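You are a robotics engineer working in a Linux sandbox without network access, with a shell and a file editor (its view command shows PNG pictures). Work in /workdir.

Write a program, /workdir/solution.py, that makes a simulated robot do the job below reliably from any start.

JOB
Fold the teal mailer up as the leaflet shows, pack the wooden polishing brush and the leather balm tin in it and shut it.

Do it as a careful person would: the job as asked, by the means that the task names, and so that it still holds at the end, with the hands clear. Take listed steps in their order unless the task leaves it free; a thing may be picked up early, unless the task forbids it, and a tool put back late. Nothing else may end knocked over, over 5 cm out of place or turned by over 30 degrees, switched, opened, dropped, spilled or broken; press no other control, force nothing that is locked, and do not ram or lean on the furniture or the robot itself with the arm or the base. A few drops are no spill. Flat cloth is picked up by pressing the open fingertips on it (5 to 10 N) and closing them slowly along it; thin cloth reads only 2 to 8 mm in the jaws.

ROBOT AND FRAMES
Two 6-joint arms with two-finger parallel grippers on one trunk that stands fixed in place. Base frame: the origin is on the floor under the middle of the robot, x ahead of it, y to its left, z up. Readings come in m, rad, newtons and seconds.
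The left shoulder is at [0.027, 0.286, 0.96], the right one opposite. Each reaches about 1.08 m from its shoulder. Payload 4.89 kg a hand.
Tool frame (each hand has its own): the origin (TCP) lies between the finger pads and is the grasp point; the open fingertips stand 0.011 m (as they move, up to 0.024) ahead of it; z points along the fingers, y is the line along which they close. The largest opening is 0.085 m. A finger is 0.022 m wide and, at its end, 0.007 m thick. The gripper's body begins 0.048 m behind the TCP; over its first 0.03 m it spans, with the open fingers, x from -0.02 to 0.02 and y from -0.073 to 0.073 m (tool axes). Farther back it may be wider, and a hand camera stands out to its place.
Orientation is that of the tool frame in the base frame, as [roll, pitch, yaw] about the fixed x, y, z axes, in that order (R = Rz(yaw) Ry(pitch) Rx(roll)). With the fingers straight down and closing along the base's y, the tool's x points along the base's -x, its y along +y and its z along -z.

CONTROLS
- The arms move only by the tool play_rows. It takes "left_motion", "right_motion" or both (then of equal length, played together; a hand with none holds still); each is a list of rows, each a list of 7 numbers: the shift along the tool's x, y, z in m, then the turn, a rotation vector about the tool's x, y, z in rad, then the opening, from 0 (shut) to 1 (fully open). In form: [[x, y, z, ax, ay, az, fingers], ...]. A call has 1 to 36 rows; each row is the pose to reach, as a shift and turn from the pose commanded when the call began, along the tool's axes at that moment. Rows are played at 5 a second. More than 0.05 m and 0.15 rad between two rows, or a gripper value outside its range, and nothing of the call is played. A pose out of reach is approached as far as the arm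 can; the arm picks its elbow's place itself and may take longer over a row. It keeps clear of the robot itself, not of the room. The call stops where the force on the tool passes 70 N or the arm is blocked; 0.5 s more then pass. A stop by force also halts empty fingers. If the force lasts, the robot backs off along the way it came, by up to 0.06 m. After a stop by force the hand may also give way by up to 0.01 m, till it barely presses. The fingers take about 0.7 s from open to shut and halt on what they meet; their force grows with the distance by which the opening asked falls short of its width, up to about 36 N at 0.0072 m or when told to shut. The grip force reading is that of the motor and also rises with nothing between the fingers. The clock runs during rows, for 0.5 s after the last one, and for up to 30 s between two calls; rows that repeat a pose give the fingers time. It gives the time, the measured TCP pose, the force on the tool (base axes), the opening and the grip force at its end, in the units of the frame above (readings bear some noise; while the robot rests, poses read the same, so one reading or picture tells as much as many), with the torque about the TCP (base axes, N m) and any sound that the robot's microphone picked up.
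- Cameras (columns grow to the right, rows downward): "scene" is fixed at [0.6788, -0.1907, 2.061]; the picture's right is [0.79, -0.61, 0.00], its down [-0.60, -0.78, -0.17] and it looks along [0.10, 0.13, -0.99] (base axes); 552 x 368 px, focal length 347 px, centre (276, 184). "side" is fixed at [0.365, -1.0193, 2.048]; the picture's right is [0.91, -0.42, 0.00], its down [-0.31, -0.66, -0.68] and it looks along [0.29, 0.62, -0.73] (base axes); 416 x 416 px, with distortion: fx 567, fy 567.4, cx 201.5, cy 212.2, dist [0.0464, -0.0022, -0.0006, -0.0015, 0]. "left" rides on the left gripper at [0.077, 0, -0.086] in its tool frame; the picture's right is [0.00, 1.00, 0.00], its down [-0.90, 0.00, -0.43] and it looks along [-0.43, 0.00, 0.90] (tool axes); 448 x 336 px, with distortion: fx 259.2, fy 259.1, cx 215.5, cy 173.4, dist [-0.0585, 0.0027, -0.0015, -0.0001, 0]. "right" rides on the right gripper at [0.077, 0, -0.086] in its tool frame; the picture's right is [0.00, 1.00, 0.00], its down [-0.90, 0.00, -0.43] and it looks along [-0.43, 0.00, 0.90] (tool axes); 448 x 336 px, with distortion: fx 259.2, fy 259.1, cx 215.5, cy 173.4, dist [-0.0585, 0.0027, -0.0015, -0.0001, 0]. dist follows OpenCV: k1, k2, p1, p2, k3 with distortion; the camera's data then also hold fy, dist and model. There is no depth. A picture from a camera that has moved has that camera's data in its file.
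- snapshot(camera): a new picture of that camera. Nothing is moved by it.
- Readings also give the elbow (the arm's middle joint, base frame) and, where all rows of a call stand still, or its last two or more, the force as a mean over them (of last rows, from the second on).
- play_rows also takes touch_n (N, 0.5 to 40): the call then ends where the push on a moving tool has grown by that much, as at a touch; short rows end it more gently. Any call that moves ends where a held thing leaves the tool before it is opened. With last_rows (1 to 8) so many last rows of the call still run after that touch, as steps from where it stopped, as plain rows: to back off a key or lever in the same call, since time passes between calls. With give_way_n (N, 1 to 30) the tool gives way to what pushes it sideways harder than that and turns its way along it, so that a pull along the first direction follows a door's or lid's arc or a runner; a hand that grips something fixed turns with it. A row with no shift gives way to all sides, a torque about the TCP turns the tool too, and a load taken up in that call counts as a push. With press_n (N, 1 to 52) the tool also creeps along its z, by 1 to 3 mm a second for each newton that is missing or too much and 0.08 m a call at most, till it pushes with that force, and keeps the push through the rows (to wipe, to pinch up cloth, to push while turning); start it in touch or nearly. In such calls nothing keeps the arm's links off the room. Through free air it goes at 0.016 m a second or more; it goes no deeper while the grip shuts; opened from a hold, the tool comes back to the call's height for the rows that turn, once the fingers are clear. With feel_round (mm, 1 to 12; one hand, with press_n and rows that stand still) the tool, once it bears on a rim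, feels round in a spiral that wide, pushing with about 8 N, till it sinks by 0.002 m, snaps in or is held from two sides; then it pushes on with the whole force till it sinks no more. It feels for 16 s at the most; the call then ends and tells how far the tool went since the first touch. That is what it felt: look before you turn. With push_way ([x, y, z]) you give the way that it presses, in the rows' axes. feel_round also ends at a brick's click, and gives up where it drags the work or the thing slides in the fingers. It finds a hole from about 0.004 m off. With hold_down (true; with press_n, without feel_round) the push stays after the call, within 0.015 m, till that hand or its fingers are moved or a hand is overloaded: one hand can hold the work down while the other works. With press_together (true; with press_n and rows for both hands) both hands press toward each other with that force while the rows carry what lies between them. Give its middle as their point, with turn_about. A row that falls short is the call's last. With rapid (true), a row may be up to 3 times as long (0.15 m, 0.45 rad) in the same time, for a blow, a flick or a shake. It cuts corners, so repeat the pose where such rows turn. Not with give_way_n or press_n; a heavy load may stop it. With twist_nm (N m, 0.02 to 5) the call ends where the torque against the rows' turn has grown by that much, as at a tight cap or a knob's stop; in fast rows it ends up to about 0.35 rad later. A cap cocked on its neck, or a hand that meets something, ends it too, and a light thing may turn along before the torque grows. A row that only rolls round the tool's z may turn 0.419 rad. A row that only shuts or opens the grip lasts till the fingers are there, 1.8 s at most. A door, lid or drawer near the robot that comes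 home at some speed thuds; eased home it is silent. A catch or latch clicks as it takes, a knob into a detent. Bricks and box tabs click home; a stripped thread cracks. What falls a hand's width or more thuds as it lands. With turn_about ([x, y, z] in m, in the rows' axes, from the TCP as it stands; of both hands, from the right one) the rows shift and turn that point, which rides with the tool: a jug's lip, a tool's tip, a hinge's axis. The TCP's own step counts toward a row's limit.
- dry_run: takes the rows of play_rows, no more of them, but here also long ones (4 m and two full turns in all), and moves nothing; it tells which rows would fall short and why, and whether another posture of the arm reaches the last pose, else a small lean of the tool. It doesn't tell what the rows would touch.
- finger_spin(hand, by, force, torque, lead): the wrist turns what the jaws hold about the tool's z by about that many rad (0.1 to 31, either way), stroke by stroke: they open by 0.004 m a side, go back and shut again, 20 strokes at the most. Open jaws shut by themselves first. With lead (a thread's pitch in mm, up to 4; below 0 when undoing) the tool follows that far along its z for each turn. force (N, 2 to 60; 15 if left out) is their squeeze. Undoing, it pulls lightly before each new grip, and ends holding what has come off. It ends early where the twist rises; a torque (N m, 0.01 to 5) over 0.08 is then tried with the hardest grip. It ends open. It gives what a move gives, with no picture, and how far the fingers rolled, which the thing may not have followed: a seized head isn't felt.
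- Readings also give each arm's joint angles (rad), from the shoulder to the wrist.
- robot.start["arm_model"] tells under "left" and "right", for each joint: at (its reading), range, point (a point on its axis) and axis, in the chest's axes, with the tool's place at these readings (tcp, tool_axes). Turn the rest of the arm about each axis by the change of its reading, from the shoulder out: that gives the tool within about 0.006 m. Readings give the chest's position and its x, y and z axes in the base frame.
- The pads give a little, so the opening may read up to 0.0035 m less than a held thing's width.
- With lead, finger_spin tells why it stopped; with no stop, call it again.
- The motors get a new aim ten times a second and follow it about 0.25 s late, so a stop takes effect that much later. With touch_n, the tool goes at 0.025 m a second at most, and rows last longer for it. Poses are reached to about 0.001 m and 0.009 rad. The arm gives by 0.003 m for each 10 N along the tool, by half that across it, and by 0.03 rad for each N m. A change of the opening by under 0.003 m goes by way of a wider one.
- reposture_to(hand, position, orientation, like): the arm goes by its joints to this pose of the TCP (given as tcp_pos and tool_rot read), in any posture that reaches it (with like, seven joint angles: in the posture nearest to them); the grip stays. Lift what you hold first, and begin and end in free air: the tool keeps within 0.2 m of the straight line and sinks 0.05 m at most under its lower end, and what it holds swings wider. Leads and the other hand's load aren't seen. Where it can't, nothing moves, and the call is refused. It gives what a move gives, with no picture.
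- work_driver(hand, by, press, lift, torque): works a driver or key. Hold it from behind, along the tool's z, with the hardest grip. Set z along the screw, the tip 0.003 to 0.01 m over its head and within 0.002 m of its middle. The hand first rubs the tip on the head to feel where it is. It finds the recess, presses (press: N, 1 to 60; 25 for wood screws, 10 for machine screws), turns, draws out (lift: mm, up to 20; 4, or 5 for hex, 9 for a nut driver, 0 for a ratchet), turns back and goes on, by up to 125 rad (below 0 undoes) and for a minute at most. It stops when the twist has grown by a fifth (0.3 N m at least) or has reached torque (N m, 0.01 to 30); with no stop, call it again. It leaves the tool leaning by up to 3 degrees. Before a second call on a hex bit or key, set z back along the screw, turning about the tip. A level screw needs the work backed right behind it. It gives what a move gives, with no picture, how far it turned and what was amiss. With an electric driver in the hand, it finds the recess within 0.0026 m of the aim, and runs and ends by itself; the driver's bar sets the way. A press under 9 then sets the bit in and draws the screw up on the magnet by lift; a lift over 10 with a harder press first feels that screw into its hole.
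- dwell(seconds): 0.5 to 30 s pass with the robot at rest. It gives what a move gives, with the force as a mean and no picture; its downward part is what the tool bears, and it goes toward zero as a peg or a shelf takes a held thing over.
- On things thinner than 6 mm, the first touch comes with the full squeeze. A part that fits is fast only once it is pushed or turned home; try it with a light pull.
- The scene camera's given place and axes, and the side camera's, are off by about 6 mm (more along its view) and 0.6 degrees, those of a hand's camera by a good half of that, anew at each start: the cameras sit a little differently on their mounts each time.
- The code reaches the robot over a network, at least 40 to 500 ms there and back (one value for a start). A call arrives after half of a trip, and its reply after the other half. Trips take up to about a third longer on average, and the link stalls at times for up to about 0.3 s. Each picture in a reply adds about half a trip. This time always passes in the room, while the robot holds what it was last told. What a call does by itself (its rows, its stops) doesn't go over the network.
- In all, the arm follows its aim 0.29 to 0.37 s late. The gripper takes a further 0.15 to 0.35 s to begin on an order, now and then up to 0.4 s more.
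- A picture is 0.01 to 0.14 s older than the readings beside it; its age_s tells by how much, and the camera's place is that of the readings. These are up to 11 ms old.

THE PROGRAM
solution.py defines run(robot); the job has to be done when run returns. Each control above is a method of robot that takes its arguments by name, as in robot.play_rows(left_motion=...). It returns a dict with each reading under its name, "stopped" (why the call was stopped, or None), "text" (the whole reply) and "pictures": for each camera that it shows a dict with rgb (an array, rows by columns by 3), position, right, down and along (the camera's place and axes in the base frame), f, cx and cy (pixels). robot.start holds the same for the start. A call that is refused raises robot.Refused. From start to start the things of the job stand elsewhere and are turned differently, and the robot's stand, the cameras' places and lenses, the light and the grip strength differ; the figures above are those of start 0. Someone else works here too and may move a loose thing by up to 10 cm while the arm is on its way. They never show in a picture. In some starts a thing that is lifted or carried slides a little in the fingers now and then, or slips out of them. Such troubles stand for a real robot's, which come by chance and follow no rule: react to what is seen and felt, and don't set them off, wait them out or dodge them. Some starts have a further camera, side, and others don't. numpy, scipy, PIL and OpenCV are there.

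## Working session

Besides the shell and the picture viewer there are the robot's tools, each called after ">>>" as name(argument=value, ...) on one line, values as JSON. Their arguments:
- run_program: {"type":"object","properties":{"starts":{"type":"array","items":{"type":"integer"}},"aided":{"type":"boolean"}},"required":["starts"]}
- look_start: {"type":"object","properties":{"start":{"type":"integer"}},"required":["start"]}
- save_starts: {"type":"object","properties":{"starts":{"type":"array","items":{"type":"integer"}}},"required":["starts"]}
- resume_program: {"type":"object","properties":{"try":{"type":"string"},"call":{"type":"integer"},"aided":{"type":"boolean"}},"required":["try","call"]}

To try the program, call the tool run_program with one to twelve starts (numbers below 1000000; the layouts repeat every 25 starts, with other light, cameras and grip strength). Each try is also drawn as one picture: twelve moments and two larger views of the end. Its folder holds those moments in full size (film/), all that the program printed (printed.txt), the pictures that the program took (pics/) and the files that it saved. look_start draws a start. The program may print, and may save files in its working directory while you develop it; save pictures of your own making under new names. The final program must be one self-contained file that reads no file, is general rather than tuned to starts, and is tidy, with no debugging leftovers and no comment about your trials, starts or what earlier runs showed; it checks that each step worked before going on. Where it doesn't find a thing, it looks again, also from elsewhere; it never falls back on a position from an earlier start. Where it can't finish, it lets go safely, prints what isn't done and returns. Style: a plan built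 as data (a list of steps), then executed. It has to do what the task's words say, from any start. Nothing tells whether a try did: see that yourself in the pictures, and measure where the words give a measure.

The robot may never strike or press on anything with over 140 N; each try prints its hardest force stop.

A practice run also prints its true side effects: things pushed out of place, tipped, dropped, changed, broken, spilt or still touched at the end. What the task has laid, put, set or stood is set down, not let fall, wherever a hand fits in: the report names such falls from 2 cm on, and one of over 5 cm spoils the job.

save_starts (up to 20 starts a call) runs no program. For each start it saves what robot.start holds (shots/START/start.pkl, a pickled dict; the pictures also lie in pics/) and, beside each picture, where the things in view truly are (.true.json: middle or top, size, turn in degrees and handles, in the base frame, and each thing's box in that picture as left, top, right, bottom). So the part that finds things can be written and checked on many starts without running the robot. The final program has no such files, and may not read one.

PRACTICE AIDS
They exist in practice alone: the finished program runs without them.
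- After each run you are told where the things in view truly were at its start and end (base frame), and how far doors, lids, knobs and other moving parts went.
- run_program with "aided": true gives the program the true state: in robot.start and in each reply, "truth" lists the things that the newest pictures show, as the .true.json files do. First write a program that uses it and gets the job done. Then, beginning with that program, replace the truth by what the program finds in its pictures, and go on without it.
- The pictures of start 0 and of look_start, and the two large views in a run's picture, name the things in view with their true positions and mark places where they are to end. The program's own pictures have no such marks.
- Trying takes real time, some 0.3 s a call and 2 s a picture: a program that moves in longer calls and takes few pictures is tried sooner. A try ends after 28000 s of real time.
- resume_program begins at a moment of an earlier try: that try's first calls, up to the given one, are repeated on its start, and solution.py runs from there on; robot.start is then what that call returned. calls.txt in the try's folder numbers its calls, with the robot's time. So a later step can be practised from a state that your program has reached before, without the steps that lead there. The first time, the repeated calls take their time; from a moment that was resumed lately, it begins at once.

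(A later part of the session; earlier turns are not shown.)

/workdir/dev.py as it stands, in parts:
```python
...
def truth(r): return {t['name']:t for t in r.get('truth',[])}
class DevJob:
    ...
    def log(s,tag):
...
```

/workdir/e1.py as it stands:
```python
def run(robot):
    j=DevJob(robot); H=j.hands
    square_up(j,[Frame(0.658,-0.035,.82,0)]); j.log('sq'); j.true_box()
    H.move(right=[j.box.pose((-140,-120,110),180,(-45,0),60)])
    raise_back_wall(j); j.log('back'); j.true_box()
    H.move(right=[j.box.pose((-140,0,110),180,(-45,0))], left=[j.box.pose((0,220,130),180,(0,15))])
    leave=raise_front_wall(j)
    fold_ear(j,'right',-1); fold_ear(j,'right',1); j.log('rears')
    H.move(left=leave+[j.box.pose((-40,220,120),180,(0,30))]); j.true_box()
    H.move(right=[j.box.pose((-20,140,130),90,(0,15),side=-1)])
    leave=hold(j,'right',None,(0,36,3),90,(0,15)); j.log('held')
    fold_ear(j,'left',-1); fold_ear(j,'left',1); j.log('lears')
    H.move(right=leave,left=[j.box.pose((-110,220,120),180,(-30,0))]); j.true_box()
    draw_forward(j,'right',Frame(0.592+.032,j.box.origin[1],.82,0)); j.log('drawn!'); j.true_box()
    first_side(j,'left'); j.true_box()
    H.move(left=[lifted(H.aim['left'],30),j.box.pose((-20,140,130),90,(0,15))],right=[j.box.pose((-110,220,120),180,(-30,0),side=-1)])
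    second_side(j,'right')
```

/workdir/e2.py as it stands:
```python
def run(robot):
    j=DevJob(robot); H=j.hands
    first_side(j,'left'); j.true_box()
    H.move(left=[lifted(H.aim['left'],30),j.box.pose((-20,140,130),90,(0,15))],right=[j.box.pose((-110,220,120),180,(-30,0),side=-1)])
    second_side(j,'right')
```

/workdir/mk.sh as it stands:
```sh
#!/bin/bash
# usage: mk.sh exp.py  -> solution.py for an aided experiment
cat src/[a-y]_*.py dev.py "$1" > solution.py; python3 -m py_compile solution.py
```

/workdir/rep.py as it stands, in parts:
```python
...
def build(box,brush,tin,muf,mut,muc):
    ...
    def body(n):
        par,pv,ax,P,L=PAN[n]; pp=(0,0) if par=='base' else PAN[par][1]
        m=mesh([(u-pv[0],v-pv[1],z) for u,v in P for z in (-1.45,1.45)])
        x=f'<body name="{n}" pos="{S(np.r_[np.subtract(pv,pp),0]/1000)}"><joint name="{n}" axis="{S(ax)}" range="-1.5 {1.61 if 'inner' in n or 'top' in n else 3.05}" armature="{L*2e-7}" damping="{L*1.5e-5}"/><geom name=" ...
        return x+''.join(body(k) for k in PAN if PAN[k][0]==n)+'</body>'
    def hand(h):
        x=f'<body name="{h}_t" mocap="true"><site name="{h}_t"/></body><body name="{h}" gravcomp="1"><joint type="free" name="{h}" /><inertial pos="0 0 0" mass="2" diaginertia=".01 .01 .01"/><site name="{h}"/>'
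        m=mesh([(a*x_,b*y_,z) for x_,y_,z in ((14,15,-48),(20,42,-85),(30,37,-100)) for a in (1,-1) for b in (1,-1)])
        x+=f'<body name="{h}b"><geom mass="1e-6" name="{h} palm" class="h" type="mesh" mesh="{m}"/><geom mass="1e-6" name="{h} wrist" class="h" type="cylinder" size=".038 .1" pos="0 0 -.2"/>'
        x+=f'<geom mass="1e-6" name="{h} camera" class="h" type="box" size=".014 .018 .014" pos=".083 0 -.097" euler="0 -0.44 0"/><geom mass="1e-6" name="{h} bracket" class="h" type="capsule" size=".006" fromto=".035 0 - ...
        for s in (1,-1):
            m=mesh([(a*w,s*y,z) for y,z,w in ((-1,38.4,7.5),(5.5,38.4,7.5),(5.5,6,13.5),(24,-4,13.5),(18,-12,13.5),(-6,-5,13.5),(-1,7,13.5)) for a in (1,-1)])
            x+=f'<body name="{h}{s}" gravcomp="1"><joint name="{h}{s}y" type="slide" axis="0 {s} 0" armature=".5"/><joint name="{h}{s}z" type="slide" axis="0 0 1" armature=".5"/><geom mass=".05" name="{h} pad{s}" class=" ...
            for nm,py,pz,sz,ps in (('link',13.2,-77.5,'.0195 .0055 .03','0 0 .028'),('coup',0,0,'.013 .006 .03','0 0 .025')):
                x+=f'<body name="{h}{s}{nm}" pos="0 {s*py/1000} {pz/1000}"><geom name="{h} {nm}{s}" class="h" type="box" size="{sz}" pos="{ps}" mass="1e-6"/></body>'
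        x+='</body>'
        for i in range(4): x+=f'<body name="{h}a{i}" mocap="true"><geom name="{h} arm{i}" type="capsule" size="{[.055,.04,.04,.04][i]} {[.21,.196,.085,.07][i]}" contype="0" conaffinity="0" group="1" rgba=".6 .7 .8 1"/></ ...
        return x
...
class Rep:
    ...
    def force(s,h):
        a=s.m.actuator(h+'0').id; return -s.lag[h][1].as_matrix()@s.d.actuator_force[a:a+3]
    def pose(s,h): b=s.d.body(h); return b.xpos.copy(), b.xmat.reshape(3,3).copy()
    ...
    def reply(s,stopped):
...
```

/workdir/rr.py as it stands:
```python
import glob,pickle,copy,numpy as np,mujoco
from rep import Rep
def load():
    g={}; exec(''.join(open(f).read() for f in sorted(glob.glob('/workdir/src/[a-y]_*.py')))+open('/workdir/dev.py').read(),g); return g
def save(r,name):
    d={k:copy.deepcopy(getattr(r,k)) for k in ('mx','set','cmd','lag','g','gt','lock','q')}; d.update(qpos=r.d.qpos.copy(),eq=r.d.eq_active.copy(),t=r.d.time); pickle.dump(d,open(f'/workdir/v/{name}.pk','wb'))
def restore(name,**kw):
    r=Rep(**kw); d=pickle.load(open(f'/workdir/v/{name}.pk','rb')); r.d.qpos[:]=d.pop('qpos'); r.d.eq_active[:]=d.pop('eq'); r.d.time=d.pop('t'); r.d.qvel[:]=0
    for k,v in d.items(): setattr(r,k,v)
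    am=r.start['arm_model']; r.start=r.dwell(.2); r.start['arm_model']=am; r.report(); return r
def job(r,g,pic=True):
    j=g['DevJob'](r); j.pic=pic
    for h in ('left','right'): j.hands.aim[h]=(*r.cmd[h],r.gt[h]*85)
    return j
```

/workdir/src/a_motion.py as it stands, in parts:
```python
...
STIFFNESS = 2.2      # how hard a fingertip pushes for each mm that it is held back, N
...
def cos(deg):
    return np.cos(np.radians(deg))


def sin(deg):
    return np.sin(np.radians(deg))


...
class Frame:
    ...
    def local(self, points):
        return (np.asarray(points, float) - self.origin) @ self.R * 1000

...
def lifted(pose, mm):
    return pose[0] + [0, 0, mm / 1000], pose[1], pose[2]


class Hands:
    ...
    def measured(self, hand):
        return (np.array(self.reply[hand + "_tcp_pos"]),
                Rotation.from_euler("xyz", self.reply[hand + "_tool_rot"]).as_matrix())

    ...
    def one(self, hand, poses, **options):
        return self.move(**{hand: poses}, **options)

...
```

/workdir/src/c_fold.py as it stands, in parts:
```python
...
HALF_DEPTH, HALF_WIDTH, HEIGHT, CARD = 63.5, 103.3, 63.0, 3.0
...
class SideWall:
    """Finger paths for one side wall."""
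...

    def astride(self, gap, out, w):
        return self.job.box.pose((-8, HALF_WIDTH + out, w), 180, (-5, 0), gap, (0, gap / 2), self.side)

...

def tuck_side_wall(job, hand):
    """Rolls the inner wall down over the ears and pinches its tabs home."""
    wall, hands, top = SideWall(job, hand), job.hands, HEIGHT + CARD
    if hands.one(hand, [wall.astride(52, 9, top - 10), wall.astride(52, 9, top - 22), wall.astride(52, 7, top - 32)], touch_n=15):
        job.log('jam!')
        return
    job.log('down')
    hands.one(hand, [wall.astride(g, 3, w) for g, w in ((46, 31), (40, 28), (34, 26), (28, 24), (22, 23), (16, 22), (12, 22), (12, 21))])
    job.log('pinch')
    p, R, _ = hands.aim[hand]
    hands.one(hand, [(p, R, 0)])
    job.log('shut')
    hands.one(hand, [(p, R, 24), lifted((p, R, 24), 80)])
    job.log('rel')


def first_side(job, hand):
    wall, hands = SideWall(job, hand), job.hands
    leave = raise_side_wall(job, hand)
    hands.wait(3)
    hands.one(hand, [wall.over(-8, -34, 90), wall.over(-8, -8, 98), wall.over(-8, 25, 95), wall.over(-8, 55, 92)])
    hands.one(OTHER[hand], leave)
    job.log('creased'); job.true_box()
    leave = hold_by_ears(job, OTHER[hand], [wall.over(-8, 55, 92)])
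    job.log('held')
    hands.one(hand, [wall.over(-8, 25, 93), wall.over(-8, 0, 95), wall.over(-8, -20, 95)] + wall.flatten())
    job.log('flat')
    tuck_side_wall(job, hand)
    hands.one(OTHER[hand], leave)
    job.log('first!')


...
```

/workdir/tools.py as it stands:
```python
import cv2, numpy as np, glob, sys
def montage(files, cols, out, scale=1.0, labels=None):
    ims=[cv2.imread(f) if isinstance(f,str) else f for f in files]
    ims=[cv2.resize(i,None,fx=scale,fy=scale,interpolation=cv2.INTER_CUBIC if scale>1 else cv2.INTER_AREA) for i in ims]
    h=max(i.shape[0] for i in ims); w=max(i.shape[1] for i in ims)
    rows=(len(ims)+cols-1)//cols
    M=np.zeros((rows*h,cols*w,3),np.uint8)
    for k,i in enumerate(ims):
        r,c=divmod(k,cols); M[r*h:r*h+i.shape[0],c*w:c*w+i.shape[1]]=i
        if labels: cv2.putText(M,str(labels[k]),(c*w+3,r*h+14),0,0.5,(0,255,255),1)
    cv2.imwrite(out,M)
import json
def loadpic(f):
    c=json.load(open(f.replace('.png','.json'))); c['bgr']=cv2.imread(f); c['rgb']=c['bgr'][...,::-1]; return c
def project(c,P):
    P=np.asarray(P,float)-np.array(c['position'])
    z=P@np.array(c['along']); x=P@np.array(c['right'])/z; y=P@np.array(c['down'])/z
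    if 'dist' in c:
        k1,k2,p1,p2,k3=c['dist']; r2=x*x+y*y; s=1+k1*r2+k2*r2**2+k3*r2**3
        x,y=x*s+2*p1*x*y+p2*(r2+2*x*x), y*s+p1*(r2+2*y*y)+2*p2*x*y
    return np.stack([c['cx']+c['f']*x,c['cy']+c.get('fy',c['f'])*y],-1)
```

>>> resume_program(try="019_start0", call=49, aided=true)

```text
start 0: the program ran to its end; ended at 188 s after 14 calls; force stops 0; side effects: care box left inner is still touched; picture: runs/022_start0/film.png
truly, at the start (base frame, m): teal mailer middle [0.723, -0.018, 0.821], turned -75.0 degrees; wooden polishing brush middle [0.771, -0.364, 0.834], turned -119.0 degrees; teal mailer inside top [0.726, -0.017, 0.823], turned -75.0 degrees; leather balm tin middle [0.752, 0.274, 0.832], turned -93.0 degrees; teal mailer left front ear middle [0.599, 0.083, 0.821], turned to -0.0 degrees (shut 90.0, open 0.0); teal mailer left inner wall middle [0.671, 0.179, 0.821], turned to 0.0 degrees (shut 90.0, open 0.0); teal mailer left wall top middle [0.68, 0.146, 0.821], turned to 0.0 degrees (shut 90.0, open 0.0); teal mailer left outer wall middle [0.688, 0.113, 0.821], turned to 0.0 degrees (shut 90.0, open 0.0); teal mailer front wall middle [0.63, -0.042, 0.821], turned to 0.0 degrees (shut 90.0, open 0.0); teal mailer left back ear middle [0.781, 0.13, 0.821], turned to 0.0 degrees (shut 90.0, open 0.0); teal mailer back wall middle [0.815, 0.006, 0.821], turned to -0.0 degrees (shut 90.0, open 0.0); yellow polishing cloth middle [0.741, -0.625, 0.842]; teal mailer left lid wing middle [0.878, 0.142, 0.821], turned to 0.0 degrees (shut 90.0, open 0.0)
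truly, at the end (base frame, m): teal mailer middle [0.639, -0.037, 0.821], turned -94.0 degrees; wooden polishing brush middle [0.771, -0.364, 0.834], turned -119.0 degrees; teal mailer inside top [0.643, -0.037, 0.823], turned -94.0 degrees; leather balm tin middle [0.752, 0.274, 0.832], turned -93.0 degrees; teal mailer left inner wall middle [0.647, 0.064, 0.89], turned to 68.0 degrees (shut 90.0, open 0.0); teal mailer left wall top middle [0.649, 0.095, 0.88], turned to 39.4 degrees (shut 90.0, open 0.0); teal mailer left front ear middle [0.603, 0.071, 0.858], turned to 80.0 degrees (shut 90.0, open 0.0); teal mailer left outer wall middle [0.648, 0.081, 0.849], turned to 61.6 degrees (shut 90.0, open 0.0); teal mailer left back ear middle [0.692, 0.064, 0.858], turned to 80.9 degrees (shut 90.0, open 0.0); teal mailer right lid wing middle [0.728, -0.159, 0.944], turned to 0.0 degrees (shut 90.0, open 0.0); teal mailer left lid wing middle [0.743, 0.071, 0.944], turned to 7.2 degrees (shut 90.0, open 0.0); teal mailer right front ear middle [0.585, -0.144, 0.858], turned to 66.9 degrees (shut 90.0, open 0.0); teal mailer right back ear middle [0.677, -0.149, 0.858], turned to 71.3 degrees (shut 90.0, open 0.0); teal mailer front wall middle [0.568, -0.031, 0.852], turned to 75.0 degrees (shut 90.0, open 0.0); teal mailer back wall middle [0.712, -0.042, 0.852], turned to 74.7 degrees (shut 90.0, open 0.0); teal mailer lid middle [0.736, -0.044, 0.942], turned to -0.3 degrees (shut 90.0, open 0.0)
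truly, parts that move: teal mailer left front ear turns from 90 (shut) to 0 (open) degrees: -0 at the start, -0 to 80 on the way, 80 at the end; teal mailer left inner wall turns from 90 (shut) to 0 (open) degrees: 0 at the start, 0 to 114.9 on the way, 68 at the end; teal mailer left wall top turns from 90 (shut) to 0 (open) degrees: 0 at the start, 0 to 69.9 on the way, 39.4 at the end; teal mailer left outer wall turns from 90 (shut) to 0 (open) degrees: 0 at the start, 0 to 90.2 on the way, 61.6 at the end; teal mailer front wall turns from 90 (shut) to 0 (open) degrees: 0 at the start, 0 to 91.4 on the way, 75 at the end; teal mailer left back ear turns from 90 (shut) to 0 (open) degrees: 0 at the start, 0 to 80.9 on the way, 80.9 at the end; teal mailer back wall turns from 90 (shut) to 0 (open) degrees: -0 at the start, -0 to 87.9 on the way, 74.7 at the end; teal mailer left lid wing turns from 90 (shut) to 0 (open) degrees: 0 at the start, 0 to 7.2 on the way, 7.2 at the end
start t=156 ([0, 0, 1], 0, 0) F=91 B=87 rfe=82 rbe=77 lo=90 lt=70 li=62 lw=7 L [0, -1, 2] R [-1, 0, 10] w 52 40 
pinch t=160 ([12, 0, 1], -3, 0) F=91 B=88 rfe=76 rbe=77 lo=90 lt=65 li=115 lw=7 L [-2, -2, 3] R [1, 1, 4] r[0, -1, -3] w 10 41 
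   grip 7.8 tcp [ 10.  100.5  52.6] [-0.06, 0.14, -0.32]
w28 t=162 ([12, 0, 1], -3, 0) F=91 B=88 rfe=76 rbe=77 lo=90 lt=65 li=115 lw=7 L [-2, 0, 12] R [1, 0, 3] l[0, 0, 5] r[0, -1, -3] w 10 41 
   grip 7.6 tcp [ 10.1 100.5  51.9] [-0.1, -0.05, -0.32]
w24 t=163 ([12, 0, 1], -3, 0) F=91 B=88 rfe=76 rbe=77 lo=90 lt=66 li=114 lw=7 L [0, -3, 12] R [1, 0, 3] l[0, 0, 5] r[0, -1, -3] w 10 41 
   grip 9.0 tcp [ 10.7 100.7  47.6] [-0.07, -0.13, -0.36]
w20 t=165 ([12, 0, 1], -3, 0) F=91 B=88 rfe=76 rbe=77 lo=90 lt=66 li=114 lw=7 L [1, -3, 12] R [1, 0, 4] l[0, 0, 5] r[0, -1, -3] w 10 41 
   grip 8.5 tcp [ 10.5 100.9  43.6] [-0.11, -0.09, -0.31]
w16 t=166 ([12, 0, 1], -3, 0) F=91 B=88 rfe=76 rbe=76 lo=90 lt=66 li=114 lw=7 L [-2, -3, 11] R [1, -1, 4] l[0, 0, 5] r[0, -1, -3] w 10 41 
   grip 8.7 tcp [ 10.7 100.7  39.6] [-0.09, -0.08, -0.32]
w12 t=168 ([12, 0, 1], -3, 0) F=91 B=88 rfe=76 rbe=76 lo=90 lt=67 li=112 lw=7 L [1, -1, 19] R [0, 0, 4] l[1, 0, 8] r[0, -1, -3] w 10 41 
   grip 8.7 tcp [ 11.  100.7  38.6] [-0.07, 0.14, -0.33]
w8 t=170 ([12, 0, 1], -3, 0) F=91 B=88 rfe=76 rbe=76 lo=90 lt=69 li=111 lw=7 L [1, -1, 26] R [2, 0, 3] l[0, 0, 11] r[0, -1, -3] w 10 41 
   grip 8.4 tcp [ 10.6 100.6  38. ] [-0.02, 0.41, -0.27]
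w4 t=172 ([12, 0, 1], -3, 0) F=91 B=88 rfe=76 rbe=76 lo=90 lt=70 li=110 lw=7 L [3, 0, 35] R [1, 0, 4] l[0, 0, 15] r[0, -1, -3] w 10 41 
   grip 8.2 tcp [ 10.6 100.8  37.5] [0.01, 0.79, -0.3]
open t=173 ([12, 0, 2], -3, 0) F=91 B=88 rfe=76 rbe=76 lo=90 lt=69 li=109 lw=7 L [2, 0, 17] R [0, 0, 3] l[0, 1, 5] r[0, -1, -3] w 40 41 
   grip 0.1 tcp [ 10.2 101.5  37.3] [0.0, 0.73, -0.04]
free t=175 ([10, 7, 6], -2, 2) F=91 rfe=71 rbe=74 lo=74 ro=2 lt=40 li=68 lw=7 L [1, 1, 0] R [1, -1, 4] l[-2, 2, -1] r[0, 0, -3] w 41 40 
   grip 0.6 tcp [  7.6 103.4 100.4] [0.03, -0.02, 0.01]
free t=182 ([10, 7, 1], -2, 0) F=75 B=75 rfe=67 rbe=71 lo=62 lt=39 li=68 lw=7 L [0, 0, 2] R [0, 0, 0] l[-2, 1, -1] r[0, 0, -3] w 40 70 
   grip 0.0 tcp [  7.5 103.1 100.7] [-0.03, 0.0, 0.02]
end! t=186 ([10, 7, 1], -2, 0) F=75 B=75 rfe=67 rbe=71 lo=62 lt=39 li=68 lw=7 L [0, 0, 1] R [0, 0, 0] l[-2, 1, -1] r[0, 0, -4] w 41 70
```

```bash
cd /workdir; cat > e3.py <<'E'
def run(robot):
    j=DevJob(robot); H=j.hands; j.log('start')
    def at(g,u,w,lean,out=1.5): return j.box.pose((u,HALF_WIDTH+out,w),180,(lean,0),g,(0,g/2))
    def L(tag):
        T=truth(H.reply); a=[T['teal mailer left '+k]['now'] for k in ('outer wall','wall top','inner wall')]; c=np.cumsum(a)
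        tab=103.3+np.dot([62.9,6.7,63.6],cos(c)),1.5+np.dot([62.9,6.7,63.6],sin(c))
        j.log(tag); print('   grip',H.reply['left_grasp_force'],'tcp',j.box.local(H.measured('left')[0]).round(1),H.reply['left_wrist_torque'],a,np.round(tab,1))
    H.one('left',[at(52,24,34,-38,5)]); L('lean')
    H.one('left',[at(g,24,w,-38,2) for g,w in ((46,32),(40,30),(34,28),(28,26),(22,24),(18,22))]); L('pinch')
    for w in (16,12,8):
        H.one('left',[at(18,24,w,-38,2)]*2); L(f'w{w}')
        if H.force('left')[2]>18: break
    for g in (14,10,6,0):
        H.one('left',[at(g,24,w,-38,2)]*2); L(f'g{g}')
    H.one('left',[at(0,24,w-8,-38,2)]*2); L(f'more')
    H.one('left',[at(40,24,w-8,-38,2)]*2); L(f'open')
    H.one('left',[at(40,24,w+4,-38,2)]*2); L(f'open')
    H.one('left',[at(40,24,w+14,-38,2)]*2); L(f'open')
E
./mk.sh e3.py
```

```text
(no output)
```

>>> resume_program(try="019_start0", call=49, aided=true)

```text
start 0: the program ran to its end; ended at 185 s after 14 calls; force stops 0; side effects: care box right front ear is still touched; care box right back ear is still touched; picture: runs/023_start0/film.png
truly, at the start (base frame, m): teal mailer middle [0.723, -0.018, 0.821], turned -75.0 degrees; wooden polishing brush middle [0.771, -0.364, 0.834], turned -119.0 degrees; teal mailer inside top [0.726, -0.017, 0.823], turned -75.0 degrees; leather balm tin middle [0.752, 0.274, 0.832], turned -93.0 degrees; teal mailer left front ear middle [0.599, 0.083, 0.821], turned to -0.0 degrees (shut 90.0, open 0.0); teal mailer left inner wall middle [0.671, 0.179, 0.821], turned to 0.0 degrees (shut 90.0, open 0.0); teal mailer left wall top middle [0.68, 0.146, 0.821], turned to 0.0 degrees (shut 90.0, open 0.0); teal mailer left outer wall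 middle [0.688, 0.113, 0.821], turned to 0.0 degrees (shut 90.0, open 0.0); teal mailer front wall middle [0.63, -0.042, 0.821], turned to 0.0 degrees (shut 90.0, open 0.0); teal mailer left back ear middle [0.781, 0.13, 0.821], turned to 0.0 degrees (shut 90.0, open 0.0); teal mailer back wall middle [0.815, 0.006, 0.821], turned to -0.0 degrees (shut 90.0, open 0.0); yellow polishing cloth middle [0.741, -0.625, 0.842]; teal mailer left lid wing middle [0.878, 0.142, 0.821], turned to 0.0 degrees (shut 90.0, open 0.0)
truly, at the end (base frame, m): teal mailer middle [0.631, -0.055, 0.821], turned -93.0 degrees; wooden polishing brush middle [0.771, -0.364, 0.834], turned -119.0 degrees; teal mailer inside top [0.635, -0.056, 0.823], turned -93.0 degrees; leather balm tin middle [0.752, 0.274, 0.832], turned -93.0 degrees; teal mailer left inner wall middle [0.637, 0.041, 0.853], turned to 86.5 degrees (shut 90.0, open 0.0); teal mailer left outer wall middle [0.637, 0.048, 0.853], turned to 89.6 degrees (shut 90.0, open 0.0); teal mailer left wall top middle [0.637, 0.045, 0.884], turned to 92.8 degrees (shut 90.0, open 0.0); teal mailer right front ear middle [0.591, -0.155, 0.851], turned to 87.3 degrees (shut 90.0, open 0.0); teal mailer right back ear middle [0.663, -0.161, 0.853], turned to 81.4 degrees (shut 90.0, open 0.0); teal mailer right outer wall middle [0.624, -0.19, 0.822], turned to 0.1 degrees (shut 90.0, open 0.0); teal mailer right lid wing middle [0.696, -0.175, 0.948], turned to 0.0 degrees (shut 90.0, open 0.0); teal mailer right wall top middle [0.622, -0.225, 0.822], turned to 0.0 degrees (shut 90.0, open 0.0); teal mailer left lid wing middle [0.706, 0.056, 0.948], turned to 7.2 degrees (shut 90.0, open 0.0); teal mailer back wall middle [0.697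, -0.059, 0.853], turned to 86.8 degrees (shut 90.0, open 0.0); teal mailer front wall middle [0.568, -0.052, 0.853], turned to 90.7 degrees (shut 90.0, open 0.0); teal mailer lid middle [0.702, -0.059, 0.947], turned to 0.0 degrees (shut 90.0, open 0.0)
truly, parts that move: teal mailer left front ear turns from 90 (shut) to 0 (open) degrees: -0 at the start, -0 to -0 on the way, -0 at the end; teal mailer left inner wall turns from 90 (shut) to 0 (open) degrees: 0 at the start, 0 to 109.5 on the way, 86.5 at the end; teal mailer left wall top turns from 90 (shut) to 0 (open) degrees: 0 at the start, 0 to 94.1 on the way, 92.8 at the end; teal mailer left outer wall turns from 90 (shut) to 0 (open) degrees: 0 at the start, 0 to 90.5 on the way, 89.6 at the end; teal mailer front wall turns from 90 (shut) to 0 (open) degrees: 0 at the start, 0 to 91.3 on the way, 90.7 at the end; teal mailer left back ear turns from 90 (shut) to 0 (open) degrees: 0 at the start, 0 to 0 on the way, 0 at the end; teal mailer back wall turns from 90 (shut) to 0 (open) degrees: -0 at the start, -0 to 86.9 on the way, 86.8 at the end; teal mailer left lid wing turns from 90 (shut) to 0 (open) degrees: 0 at the start, 0 to 7.2 on the way, 7.2 at the end
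=162 ([2, 0, 2], -1, 0) F=91 B=86 rfe=81 rbe=77 lo=89 lt=72 li=99 lw=7 L [0, -2, 0] R [0, 0, 3] w 18 40 
   grip 0.0 tcp [ 8.9 96.3 40.9] [-0.07, 0.01, -0.03] [89.3, 72.1, 98.7] [86.8  3.9]
w16 t=164 ([2, 0, 1], -1, 0) F=90 B=86 rfe=81 rbe=77 lo=90 lt=73 li=98 lw=7 L [0, 0, 4] R [0, 0, 4] l[0, 0, 2] w 18 39 
   grip 1.4 tcp [ 9.1 96.3 36.7] [-0.09, 0.15, -0.04] [89.7, 73.3, 98.5] [87.8  3.5]
w12 t=165 ([2, 0, 1], -1, 0) F=90 B=86 rfe=81 rbe=77 lo=90 lt=73 li=98 lw=7 L [0, 0, 12] R [1, 0, 2] l[0, 0, 5] w 18 39 
   grip 0.9 tcp [ 8.8 96.2 36.1] [-0.03, 0.39, -0.09] [89.7, 73.3, 98.5] [87.8  3.5]
w8 t=167 ([2, 0, 1], -1, 0) F=90 B=86 rfe=81 rbe=77 lo=90 lt=73 li=99 lw=7 L [-4, 1, 20] R [2, 0, 3] l[0, 0, 9] w 18 39 
   grip 1.3 tcp [ 8.8 96.  35.7] [-0.04, 0.64, -0.08] [89.9, 73.2, 98.6] [87.8  3.4]
g14 t=170 ([2, 0, 1], -1, 0) F=90 B=86 rfe=81 rbe=77 lo=90 lt=73 li=100 lw=7 L [-1, -2, 18] R [0, -1, 3] l[0, -2, 8] w 17 39 
   grip 11.9 tcp [ 8.7 96.4 35.6] [-0.22, 0.67, -0.25] [89.8, 72.6, 99.8] [88.5  3.4]
g10 t=172 ([2, 0, 1], -1, 0) F=90 B=86 rfe=80 rbe=76 lo=90 lt=70 li=107 lw=7 L [0, -4, 19] R [1, 0, 2] l[0, -2, 9] w 13 39 
   grip 11.4 tcp [ 8.8 98.2 35.9] [0.08, 0.82, 0.12] [89.7, 69.7, 106.7] [93.   3.3]
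g6 t=174 ([2, 0, 1], -1, 0) F=90 B=86 rfe=80 rbe=76 lo=90 lt=69 li=110 lw=7 L [0, -4, 20] R [0, 0, 4] l[0, -3, 9] w 11 39 
   grip 19.7 tcp [ 8.7 99.8 35.7] [0.12, 0.8, 0.18] [89.9, 69.3, 109.5] [95.7  3.2]
g0 t=176 ([2, 2, 2], -1, 0) F=90 B=86 rfe=78 rbe=74 lo=90 lt=71 li=109 lw=7 L [2, -9, 21] R [0, 0, 3] l[-1, -4, 9] w 10 39 
   grip 36.0 tcp [  8.3 101.5  35.6] [0.44, 0.85, 0.25] [89.9, 70.7, 109.4] [97.1  3. ]
more t=178 ([2, 2, 2], -1, 0) F=90 B=86 rfe=77 rbe=74 lo=90 lt=71 li=109 lw=7 L [2, -9, 36] R [0, 0, 2] l[-1, -3, 16] w 10 39 
   grip 36.9 tcp [  8.2 101.8  35.5] [0.43, 1.19, 0.13] [89.9, 70.7, 109.4] [97.1  3. ]
open t=180 ([2, -8, 1], -1, 0) F=90 B=86 rfe=89 rbe=80 lo=90 lt=94 li=86 lw=7 L [-2, 14, 36] R [0, 0, 4] l[-1, 5, 15] w 40 39  heard: click, click
   grip 0.0 tcp [ 8.9 90.  33. ] [-0.3, 1.33, -0.5] [90.5, 94.1, 86.2] [97.   0.3]
open t=183 ([2, -11, 1], -1, 0) F=91 B=87 rfe=87 rbe=82 lo=90 lt=94 li=86 lw=7 L [-1, 6, 14] R [0, -1, 3] l[0, 2, 4] w 40 40 
   grip 0.2 tcp [10.2 87.  34. ] [-0.14, 0.48, -0.27] [90.4, 94.0, 86.3] [97.   0.3]
open t=184 ([2, -11, 1], -1, 0) F=91 B=87 rfe=87 rbe=81 lo=90 lt=93 li=86 lw=7 L [0, -1, 0] R [1, -1, 3] w 40 40 
   grip 0.1 tcp [11.1 84.5 38.6] [0.03, -0.01, 0.0] [89.6, 92.9, 86.5] [95.9  0.5]
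```

```bash
cd /workdir; python3 - <<'E'
s=open('src/c_fold.py').read()
a=s.index('def tuck_side_wall'); b=s.index('def first_side')
s=s[:a]+'''def tuck_side_wall(job, hand):
    """Rolls the inner wall down over the ears, pinches it flat and presses its tabs home with the palm."""
    wall, hands = SideWall(job, hand), job.hands
    roll = [wall.astride(52, 9, 56, 4, -14), wall.astride(52, 9, 45, 18, -26), wall.astride(52, 6, 35, 34, -38)]
    if hands.one(hand, roll, touch_n=15):
        job.log('jam!')
        return
    job.log('down')
    hands.one(hand, [wall.astride(g, 2, w) for g, w in ((46, 33), (40, 31), (34, 30), (28, 28), (22, 26), (18, 24))])
    job.log('pinch')
    p, R, _ = wall.astride(10, 1.5, 17)
    for newtons in (42, 50, 56):
        light, hard = (p - [0, 0, n / STIFFNESS / 1000] for n in (16, newtons))
        hands.one(hand, [(p, R, 18), (light, R, 18), (light, R, 0)])
        job.log('shut')
        hands.one(hand, [(hard, R, 0)] * 3 + [(hard, R, g) for g in (7, 11, 15, 22)])
        job.log('pressed')
        if "click" in hands.reply["text"]:
            break
    hands.one(hand, [lifted((p, R, 22), 5), lifted((p, R, 36), 20), lifted((p, R, 36), 80)])
    job.log('rel')


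'''+s[b:]
s=s.replace('''    def astride(self, gap, out, w):
        return self.job.box.pose((-8, HALF_WIDTH + out, w), 180, (-5, 0), gap, (0, gap / 2), self.side)''','''    def astride(self, gap, out, w, u=34, lean=-38):
        return self.job.box.pose((u, HALF_WIDTH + out, w), 180, (lean, 0), gap, (0, gap / 2), self.side)''')
open('src/c_fold.py','w').write(s)
s=open('rep.py').read()
s=s.replace("{1.61 if 'inner' in n or 'top' in n else 3.05}","{2.2 if 'inner' in n or 'top' in n else 3.05}")
s=s.replace("(14,15,-48),","(11,15,-48),")
open('rep.py','w').write(s)
E
sed -i 's/lifted(H.aim\[.left.\],30),j.box.pose((-20,140,130),90,(0,15))/j.box.pose((-20,140,150),90,(0,15))/' e1.py e2.py; ./mk.sh e2.py
```

```text
(no output)
```

>>> resume_program(try="018_start0", call=36, aided=true)

```text
start 0: the program ran to its end; ended at 219 s after 34 calls; force stops 1, the hardest at 70 N; side effects: none; picture: runs/024_start0/film.png
truly, at the start (base frame, m): teal mailer middle [0.723, -0.018, 0.821], turned -75.0 degrees; wooden polishing brush middle [0.771, -0.364, 0.834], turned -119.0 degrees; teal mailer inside top [0.726, -0.017, 0.823], turned -75.0 degrees; leather balm tin middle [0.752, 0.274, 0.832], turned -93.0 degrees; teal mailer left front ear middle [0.599, 0.083, 0.821], turned to -0.0 degrees (shut 90.0, open 0.0); teal mailer left inner wall middle [0.671, 0.179, 0.821], turned to 0.0 degrees (shut 90.0, open 0.0); teal mailer left wall top middle [0.68, 0.146, 0.821], turned to 0.0 degrees (shut 90.0, open 0.0); teal mailer left outer wall middle [0.688, 0.113, 0.821], turned to 0.0 degrees (shut 90.0, open 0.0); teal mailer front wall middle [0.63, -0.042, 0.821], turned to 0.0 degrees (shut 90.0, open 0.0); teal mailer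 left back ear middle [0.781, 0.13, 0.821], turned to 0.0 degrees (shut 90.0, open 0.0); teal mailer back wall middle [0.815, 0.006, 0.821], turned to -0.0 degrees (shut 90.0, open 0.0); yellow polishing cloth middle [0.741, -0.625, 0.842]; teal mailer left lid wing middle [0.878, 0.142, 0.821], turned to 0.0 degrees (shut 90.0, open 0.0)
truly, at the end (base frame, m): teal mailer middle [0.639, -0.046, 0.821], turned -93.0 degrees; wooden polishing brush middle [0.771, -0.364, 0.834], turned -119.0 degrees; teal mailer inside top [0.643, -0.047, 0.823], turned -93.0 degrees; leather balm tin middle [0.752, 0.274, 0.832], turned -93.0 degrees; teal mailer right wall top middle [0.634, -0.146, 0.884], turned to 92.9 degrees (shut 90.0, open 0.0); teal mailer right lid wing middle [0.707, -0.166, 0.948], turned to -0.4 degrees (shut 90.0, open 0.0); teal mailer right inner wall middle [0.634, -0.143, 0.853], turned to 86.4 degrees (shut 90.0, open 0.0); teal mailer right outer wall middle [0.634, -0.15, 0.853], turned to 89.6 degrees (shut 90.0, open 0.0); teal mailer lid middle [0.713, -0.05, 0.947], turned to -0.8 degrees (shut 90.0, open 0.0); teal mailer right front ear middle [0.598, -0.144, 0.853], turned to 89.5 degrees (shut 90.0, open 0.0); teal mailer left lid wing middle [0.717, 0.065, 0.948], turned to 7.2 degrees (shut 90.0, open 0.0); teal mailer left wall top middle [0.645, 0.054, 0.884], turned to 93.1 degrees (shut 90.0, open 0.0); teal mailer tuck flap middle [0.721, -0.051, 1.037], turned to -0.0 degrees (shut 90.0, open 0.0); teal mailer left inner wall middle [0.645, 0.05, 0.853], turned to 86.3 degrees (shut 90.0, open 0.0); teal mailer left outer wall middle [0.645, 0.057, 0.853], turned to 89.6 degrees (shut 90.0, open 0.0); teal mailer left back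 ear middle [0.682, 0.052, 0.854], turned to 89.5 degrees (shut 90.0, open 0.0)
truly, parts that move: teal mailer left front ear turns from 90 (shut) to 0 (open) degrees: -0 at the start, -0 to 109.8 on the way, 89.5 at the end; teal mailer left inner wall turns from 90 (shut) to 0 (open) degrees: 0 at the start, 0 to 110.6 on the way, 86.3 at the end; teal mailer left wall top turns from 90 (shut) to 0 (open) degrees: 0 at the start, 0 to 94.2 on the way, 93.1 at the end; teal mailer left outer wall turns from 90 (shut) to 0 (open) degrees: 0 at the start, 0 to 95.9 on the way, 89.6 at the end; teal mailer front wall turns from 90 (shut) to 0 (open) degrees: 0 at the start, 0 to 92.1 on the way, 88.3 at the end; teal mailer left back ear turns from 90 (shut) to 0 (open) degrees: 0 at the start, 0 to 109.9 on the way, 89.5 at the end; teal mailer back wall turns from 90 (shut) to 0 (open) degrees: -0 at the start, -0 to 89.2 on the way, 85.9 at the end; teal mailer left lid wing turns from 90 (shut) to 0 (open) degrees: 0 at the start, 0 to 7.3 on the way, 7.2 at the end
169 ([3, 0, 1], -1, 0) B=89 lfe=90 rfe=80 lbe=89 rbe=78 lo=88 lt=78 li=57 lw=7 L [-1, -1, 2] R [-1, 0, 7] r[0, -1, 4] w 52 40 
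pinch t=173 ([3, -1, 1], -2, 0) B=86 lfe=90 rfe=83 lbe=90 rbe=78 lo=89 lt=74 li=97 lw=7 L [-1, -1, 1] R [0, -2, 3] r[-1, -1, 5] w 19 40 
shut t=176 ([3, 1, 1], -2, 0) B=86 lfe=90 rfe=82 lbe=90 rbe=76 lo=90 lt=70 li=111 lw=7 L [-2, 3, 15] R [0, 1, 2] l[0, 1, 7] r[-1, -1, 5] w 10 40 
pressed t=179 ([3, 1, 1], -2, 0) B=85 lfe=90 rfe=81 lbe=90 rbe=76 lo=90 lt=94 li=86 lw=7 L [1, 2, 36] R [1, 0, 2] l[0, 0, 16] r[-1, -1, 5] w 22 40  heard: click, click
rel t=181 ([3, 1, 1], -2, 0) lfe=90 rfe=81 lbe=90 rbe=76 lo=90 lt=94 li=86 lw=7 L [0, 0, 1] R [-1, -1, 2] l[-1, -1, -2] r[-1, -1, 5] w 36 40 
first! t=183 ([3, 1, 1], -2, 0) B=85 lfe=90 rfe=81 lbe=90 rbe=76 lo=90 lt=94 li=86 lw=7 L [-1, 0, 0] R [0, 1, 0] l[0, -1, -2] r[0, 0, 2] w 36 84 
held t=193 ([0, 0, 1], 0, 0) F=91 B=85 lfe=90 lbe=90 lo=90 lt=94 li=86 lw=7 L [-5, 1, 31] R [0, 0, 0] l[2, 1, 15] r[-1, -1, 2] w 0 0 
flat t=198 ([3, 0, 1], 2, 0) F=88 B=85 lfe=90 rfe=90 lbe=90 rbe=90 lo=90 ro=90 lt=93 rt=71 li=86 ri=12 L [0, 0, 30] R [0, -2, 1] l[3, 1, 15] w 0 53 
down t=201 ([3, 0, 1], 2, 0) F=88 B=86 lfe=90 rfe=90 lbe=90 rbe=90 lo=90 ro=90 lt=93 rt=98 li=86 ri=33 L [0, 2, 30] R [-2, 1, 2] l[3, 1, 15] r[0, 0, 2] w 0 52 
pinch t=204 ([3, 0, 1], 2, 0) F=88 B=86 lfe=90 rfe=90 lbe=90 rbe=90 lo=90 ro=89 lt=93 rt=95 li=86 ri=67 L [0, -1, 30] R [4, 6, 14] l[3, 1, 15] r[1, 2, 8] w 0 22 
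shut t=206 ([3, 0, 1], 2, 0) F=88 B=86 lfe=90 rfe=90 lbe=90 rbe=90 lo=90 ro=89 lt=93 rt=92 li=86 ri=71 L [0, 0, 29] R [2, 9, 39] l[3, 1, 15] r[1, 5, 19] w 0 22 
pressed t=208 ([3, 0, 1], 2, 0) F=88 B=86 lfe=90 rfe=90 lbe=90 rbe=90 lo=90 ro=89 lt=93 rt=91 li=86 ri=72 L [2, 0, 28] R [-1, 6, 60] l[4, 1, 15] w 0 35 stopped in row 7 (right hand): the force on the tool passed 
shut t=210 ([7, -4, 1], 0, 0) F=88 B=86 lfe=90 rfe=90 lbe=90 rbe=90 lo=90 ro=90 lt=93 rt=72 li=86 ri=103 L [0, 1, 4] R [-5, -6, 22] l[5, 1, 15] r[0, -1, 8] w 0 15 
pressed t=214 ([7, -3, 1], 1, 0) F=88 B=86 lfe=90 rfe=90 lbe=90 rbe=90 lo=90 ro=90 lt=93 rt=94 li=86 ri=86 L [0, 1, 3] R [-6, -4, 48] l[4, 1, 15] r[0, -1, 19] w 0 22  heard: click, click
rel t=216 ([7, -3, 1], 1, 0) F=88 B=86 lfe=90 lbe=90 rbe=90 lo=90 ro=90 lt=93 rt=93 li=86 ri=86 L [-2, 2, 5] R [0, 1, -1] l[4, 1, 15] r[0, 0, -2] w 0 36 
second! t=218 ([7, -3, 1], 1, 0) rfe=90 lbe=90 rbe=90 lo=90 ro=90 lt=93 rt=93 li=86 ri=86 lw=7 L [0, 0, 0] R [0, 0, 0] l[2, 0, 8] r[0, 0, -2] w 0 36
```

```bash
cd /workdir; ls -la v | head -60; ls runs/00*/pics | head -60
```

```text
total 3428
drwxr-xr-x 2 agent agent    4096 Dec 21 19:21 .
drwxr-xr-x 9 agent agent    4096 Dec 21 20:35 ..
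-rw-r--r-- 1 agent agent    1860 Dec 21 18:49 A.pk
-rw-r--r-- 1 agent agent    1894 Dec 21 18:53 B.pk
-rw-r--r-- 1 agent agent    1894 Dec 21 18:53 C.pk
-rw-r--r-- 1 agent agent    1894 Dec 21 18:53 D.pk
-rw-r--r-- 1 agent agent    1860 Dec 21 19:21 E.pk
-rw-r--r-- 1 agent agent    1860 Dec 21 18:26 back.pk
-rw-r--r-- 1 agent agent 1123910 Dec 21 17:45 l.png
-rw-r--r-- 1 agent agent  806180 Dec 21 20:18 m.png
-rw-r--r-- 1 agent agent 1543973 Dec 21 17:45 s.png
runs/003_start0/pics:
000_left.json
000_left.png
000_right.json
000_right.png
000_scene.json
000_scene.png
000_side.json
000_side.png
002_left.json
002_left.png
004_left.json
004_left.png
007_left.json
007_left.png
008_side.json
008_side.png

runs/004_start0/pics:
000_left.json
000_left.png
000_right.json
000_right.png
000_scene.json
000_scene.png
000_side.json
000_side.png
003_left.json
003_left.png
006_left.json
006_left.png
008_left.json
008_left.png
009_side.json
009_side.png

runs/005_start23/pics:
000_left.json
000_left.png
000_right.json
000_right.png
000_scene.json
000_scene.png
000_side.json
000_side.png
006_side.json
006_side.png

runs/006_start23/pics:
000_left.json
000_left.png
000_right.json
000_right.png
000_scene.json
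000_scene.png
000_side.json
000_side.png
006_side.json
006_side.png
011_side.json
```

```bash
cd /workdir; python3 -c "
from tools import *
montage(['runs/003_start0/pics/002_left.png','runs/003_start0/pics/004_left.png','runs/003_start0/pics/007_left.png','runs/004_start0/pics/003_left.png'],2,'v/m.png',1.0)"
```

```text
(no output)
```

View /workdir/v/m.png

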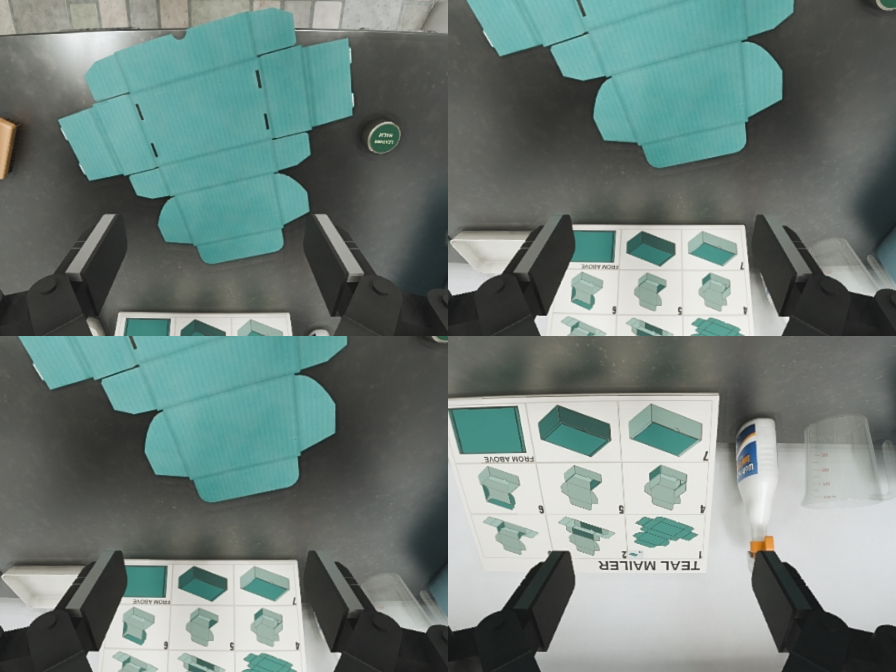

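```bash
cd /workdir; cat > t7.py <<'E'
import numpy as np,sys
from scipy.optimize import differential_evolution
from scipy.spatial.transform import Rotation as Rot
from rr import load
g=load(); tip=g['tip_reach']; att=g['attitude']
def seg(a,b,n=6): return [np.add(a,np.subtract(b,a)*t) for t in np.linspace(0,1,n)]
def hand(G):
    zt=tip(G); yp=G/2+7.5; zp=zt-44.4; P=[]
    a=np.arcsin((yp-13.2)/57.5); th=.7-a-.13; e=np.array([30.6+31.8*np.cos(th),-83.5+31.8*np.sin(th)])
    ch=seg((11,G/2+6.8,zt),(11,G/2+6.8,zt-6),2)+seg((7.5,yp+5.5,zp+38.4),(13.5,yp+5.5,zp+6))+seg((13.5,yp+5.5,zp+6),(13.5,yp+24,zp-4))+seg((13,yp+24,zp-6),(13,e[0]+6,e[1]))+seg((19.5,yp+5,zp+2),(19.5,18,-77))+seg((11,G/2,zt),(11,G/2,zt-37))
    for x,y,z in ch: P+=[(sx*x,sy*y,z) for sx in(1,-1) for sy in (1,-1)]
    for z in range(-100,-260,-12): P+=[(40*np.cos(t),40*np.sin(t),z) for t in np.arange(0,6.28,.4)]
    P+=[(83+a,b,-97+c) for a in(-17,17) for b in (-18,18) for c in (-17,17)]+[(-56,b,c) for b in(-18,18) for c in(-80,-118)]
    return np.array(P)-[0,0,zt]
def box(P,c,h,R=None):
    Q=P-c
    if R is not None: Q=Q@R
    q=np.abs(Q)-h; return (np.linalg.norm(np.maximum(q,0),axis=1)+np.minimum(q.max(1),0)).min()
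folded=int(sys.argv[1])
Ry=lambda a:Rot.from_euler('y',a,degrees=True).as_matrix()
OB=[((-63.5,0,32),(1.5,105,33),None),((0,100,33),(65,5,33),None),((0,-100,33),(65,5,33),None),((70,0,95),(1.5,100,95),Ry(4))]
if folded: OB+=[((54,0,205),(29,88,1.5),Ry(37))]+[((u,s*v,w),(du,2,dw),None) for s in(1,-1) for u,v,w,du,dw in((46,87,140,27,28),(52,89,100,20,14))]
else: OB+=[((78,0,215),(1.5,88,30),Ry(4))]
def clear(P,extra=[]): return min(box(P,np.array(c),np.array(h),R) for c,h,R in OB+extra)
HT,HB=hand(60),hand(39)
def place(Hd,u,v,w,cam,lean):
    R=att(cam)@Ry(lean); return Hd@R.T+[u,v,w]
def score(x,show=False):
    a,b,gam,lt,c,d,psi,lb,off=x
    Rb=Rot.from_euler('z',psi,degrees=True).as_matrix(); dirn=Rb[:,0]
    eu,ev=55*abs(dirn[0])+16*abs(dirn[1]),55*abs(dirn[1])+16*abs(dirn[0])
    zone=min(a-27+47,54-a-27,81-abs(b)-27,c-eu+47,54-c-eu,81-abs(d)-ev)
    brush=((c,d,17.5),(55,16,14.5),Rb)
    s=dict(zone=zone+6,items=box(np.array([[a,b,15]]),np.array(brush[0]),np.array(brush[1]),Rb)-27,
      tin=clear(place(HT,a,b,14,gam,lt),[brush]),brush=clear(place(HB,c+off*dirn[0],d+off*dirn[1],17,psi+180,lb)))
    if show: print(np.round(x,0),{k:round(v,1) for k,v in s.items()})
    return -min(s.values())-.02*sum(s.values())
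for seed,ps in ((0,(20,90)),(1,(-90,-20))):
    r=differential_evolution(score,[(-25,25),(0,55),(90,270),(-20,20),(-25,35),(-40,10),ps,(-25,25),(-15,15)],seed=seed,maxiter=120,popsize=12,tol=.003,polish=False); score(r.x,True)
E
(python3 t7.py 0 > /tmp/a.txt &  python3 t7.py 1 > /tmp/b.txt; wait); cat /tmp/a.txt /tmp/b.txt
```

```text
[-17.  32. 147.  11.   4. -25.  50.  -9.   1.] {'zone': np.float64(9.1), 'items': np.float64(9.2), 'tin': np.float64(9.1), 'brush': np.float64(13.5)}
[ 23.  37. 216. -20.   4. -24. -52. -11.   5.] {'zone': np.float64(10.0), 'items': np.float64(10.0), 'tin': np.float64(10.0), 'brush': np.float64(13.7)}
[-19.  25. 162.  -2.   3. -24.  46.  -6. -12.] {'zone': np.float64(7.0), 'items': np.float64(6.9), 'tin': np.float64(7.3), 'brush': np.float64(7.1)}
[ 23.  37. 215. -20.   4. -24. -52. -15.  10.] {'zone': np.float64(9.9), 'items': np.float64(9.8), 'tin': np.float64(10.0), 'brush': np.float64(13.5)}
```

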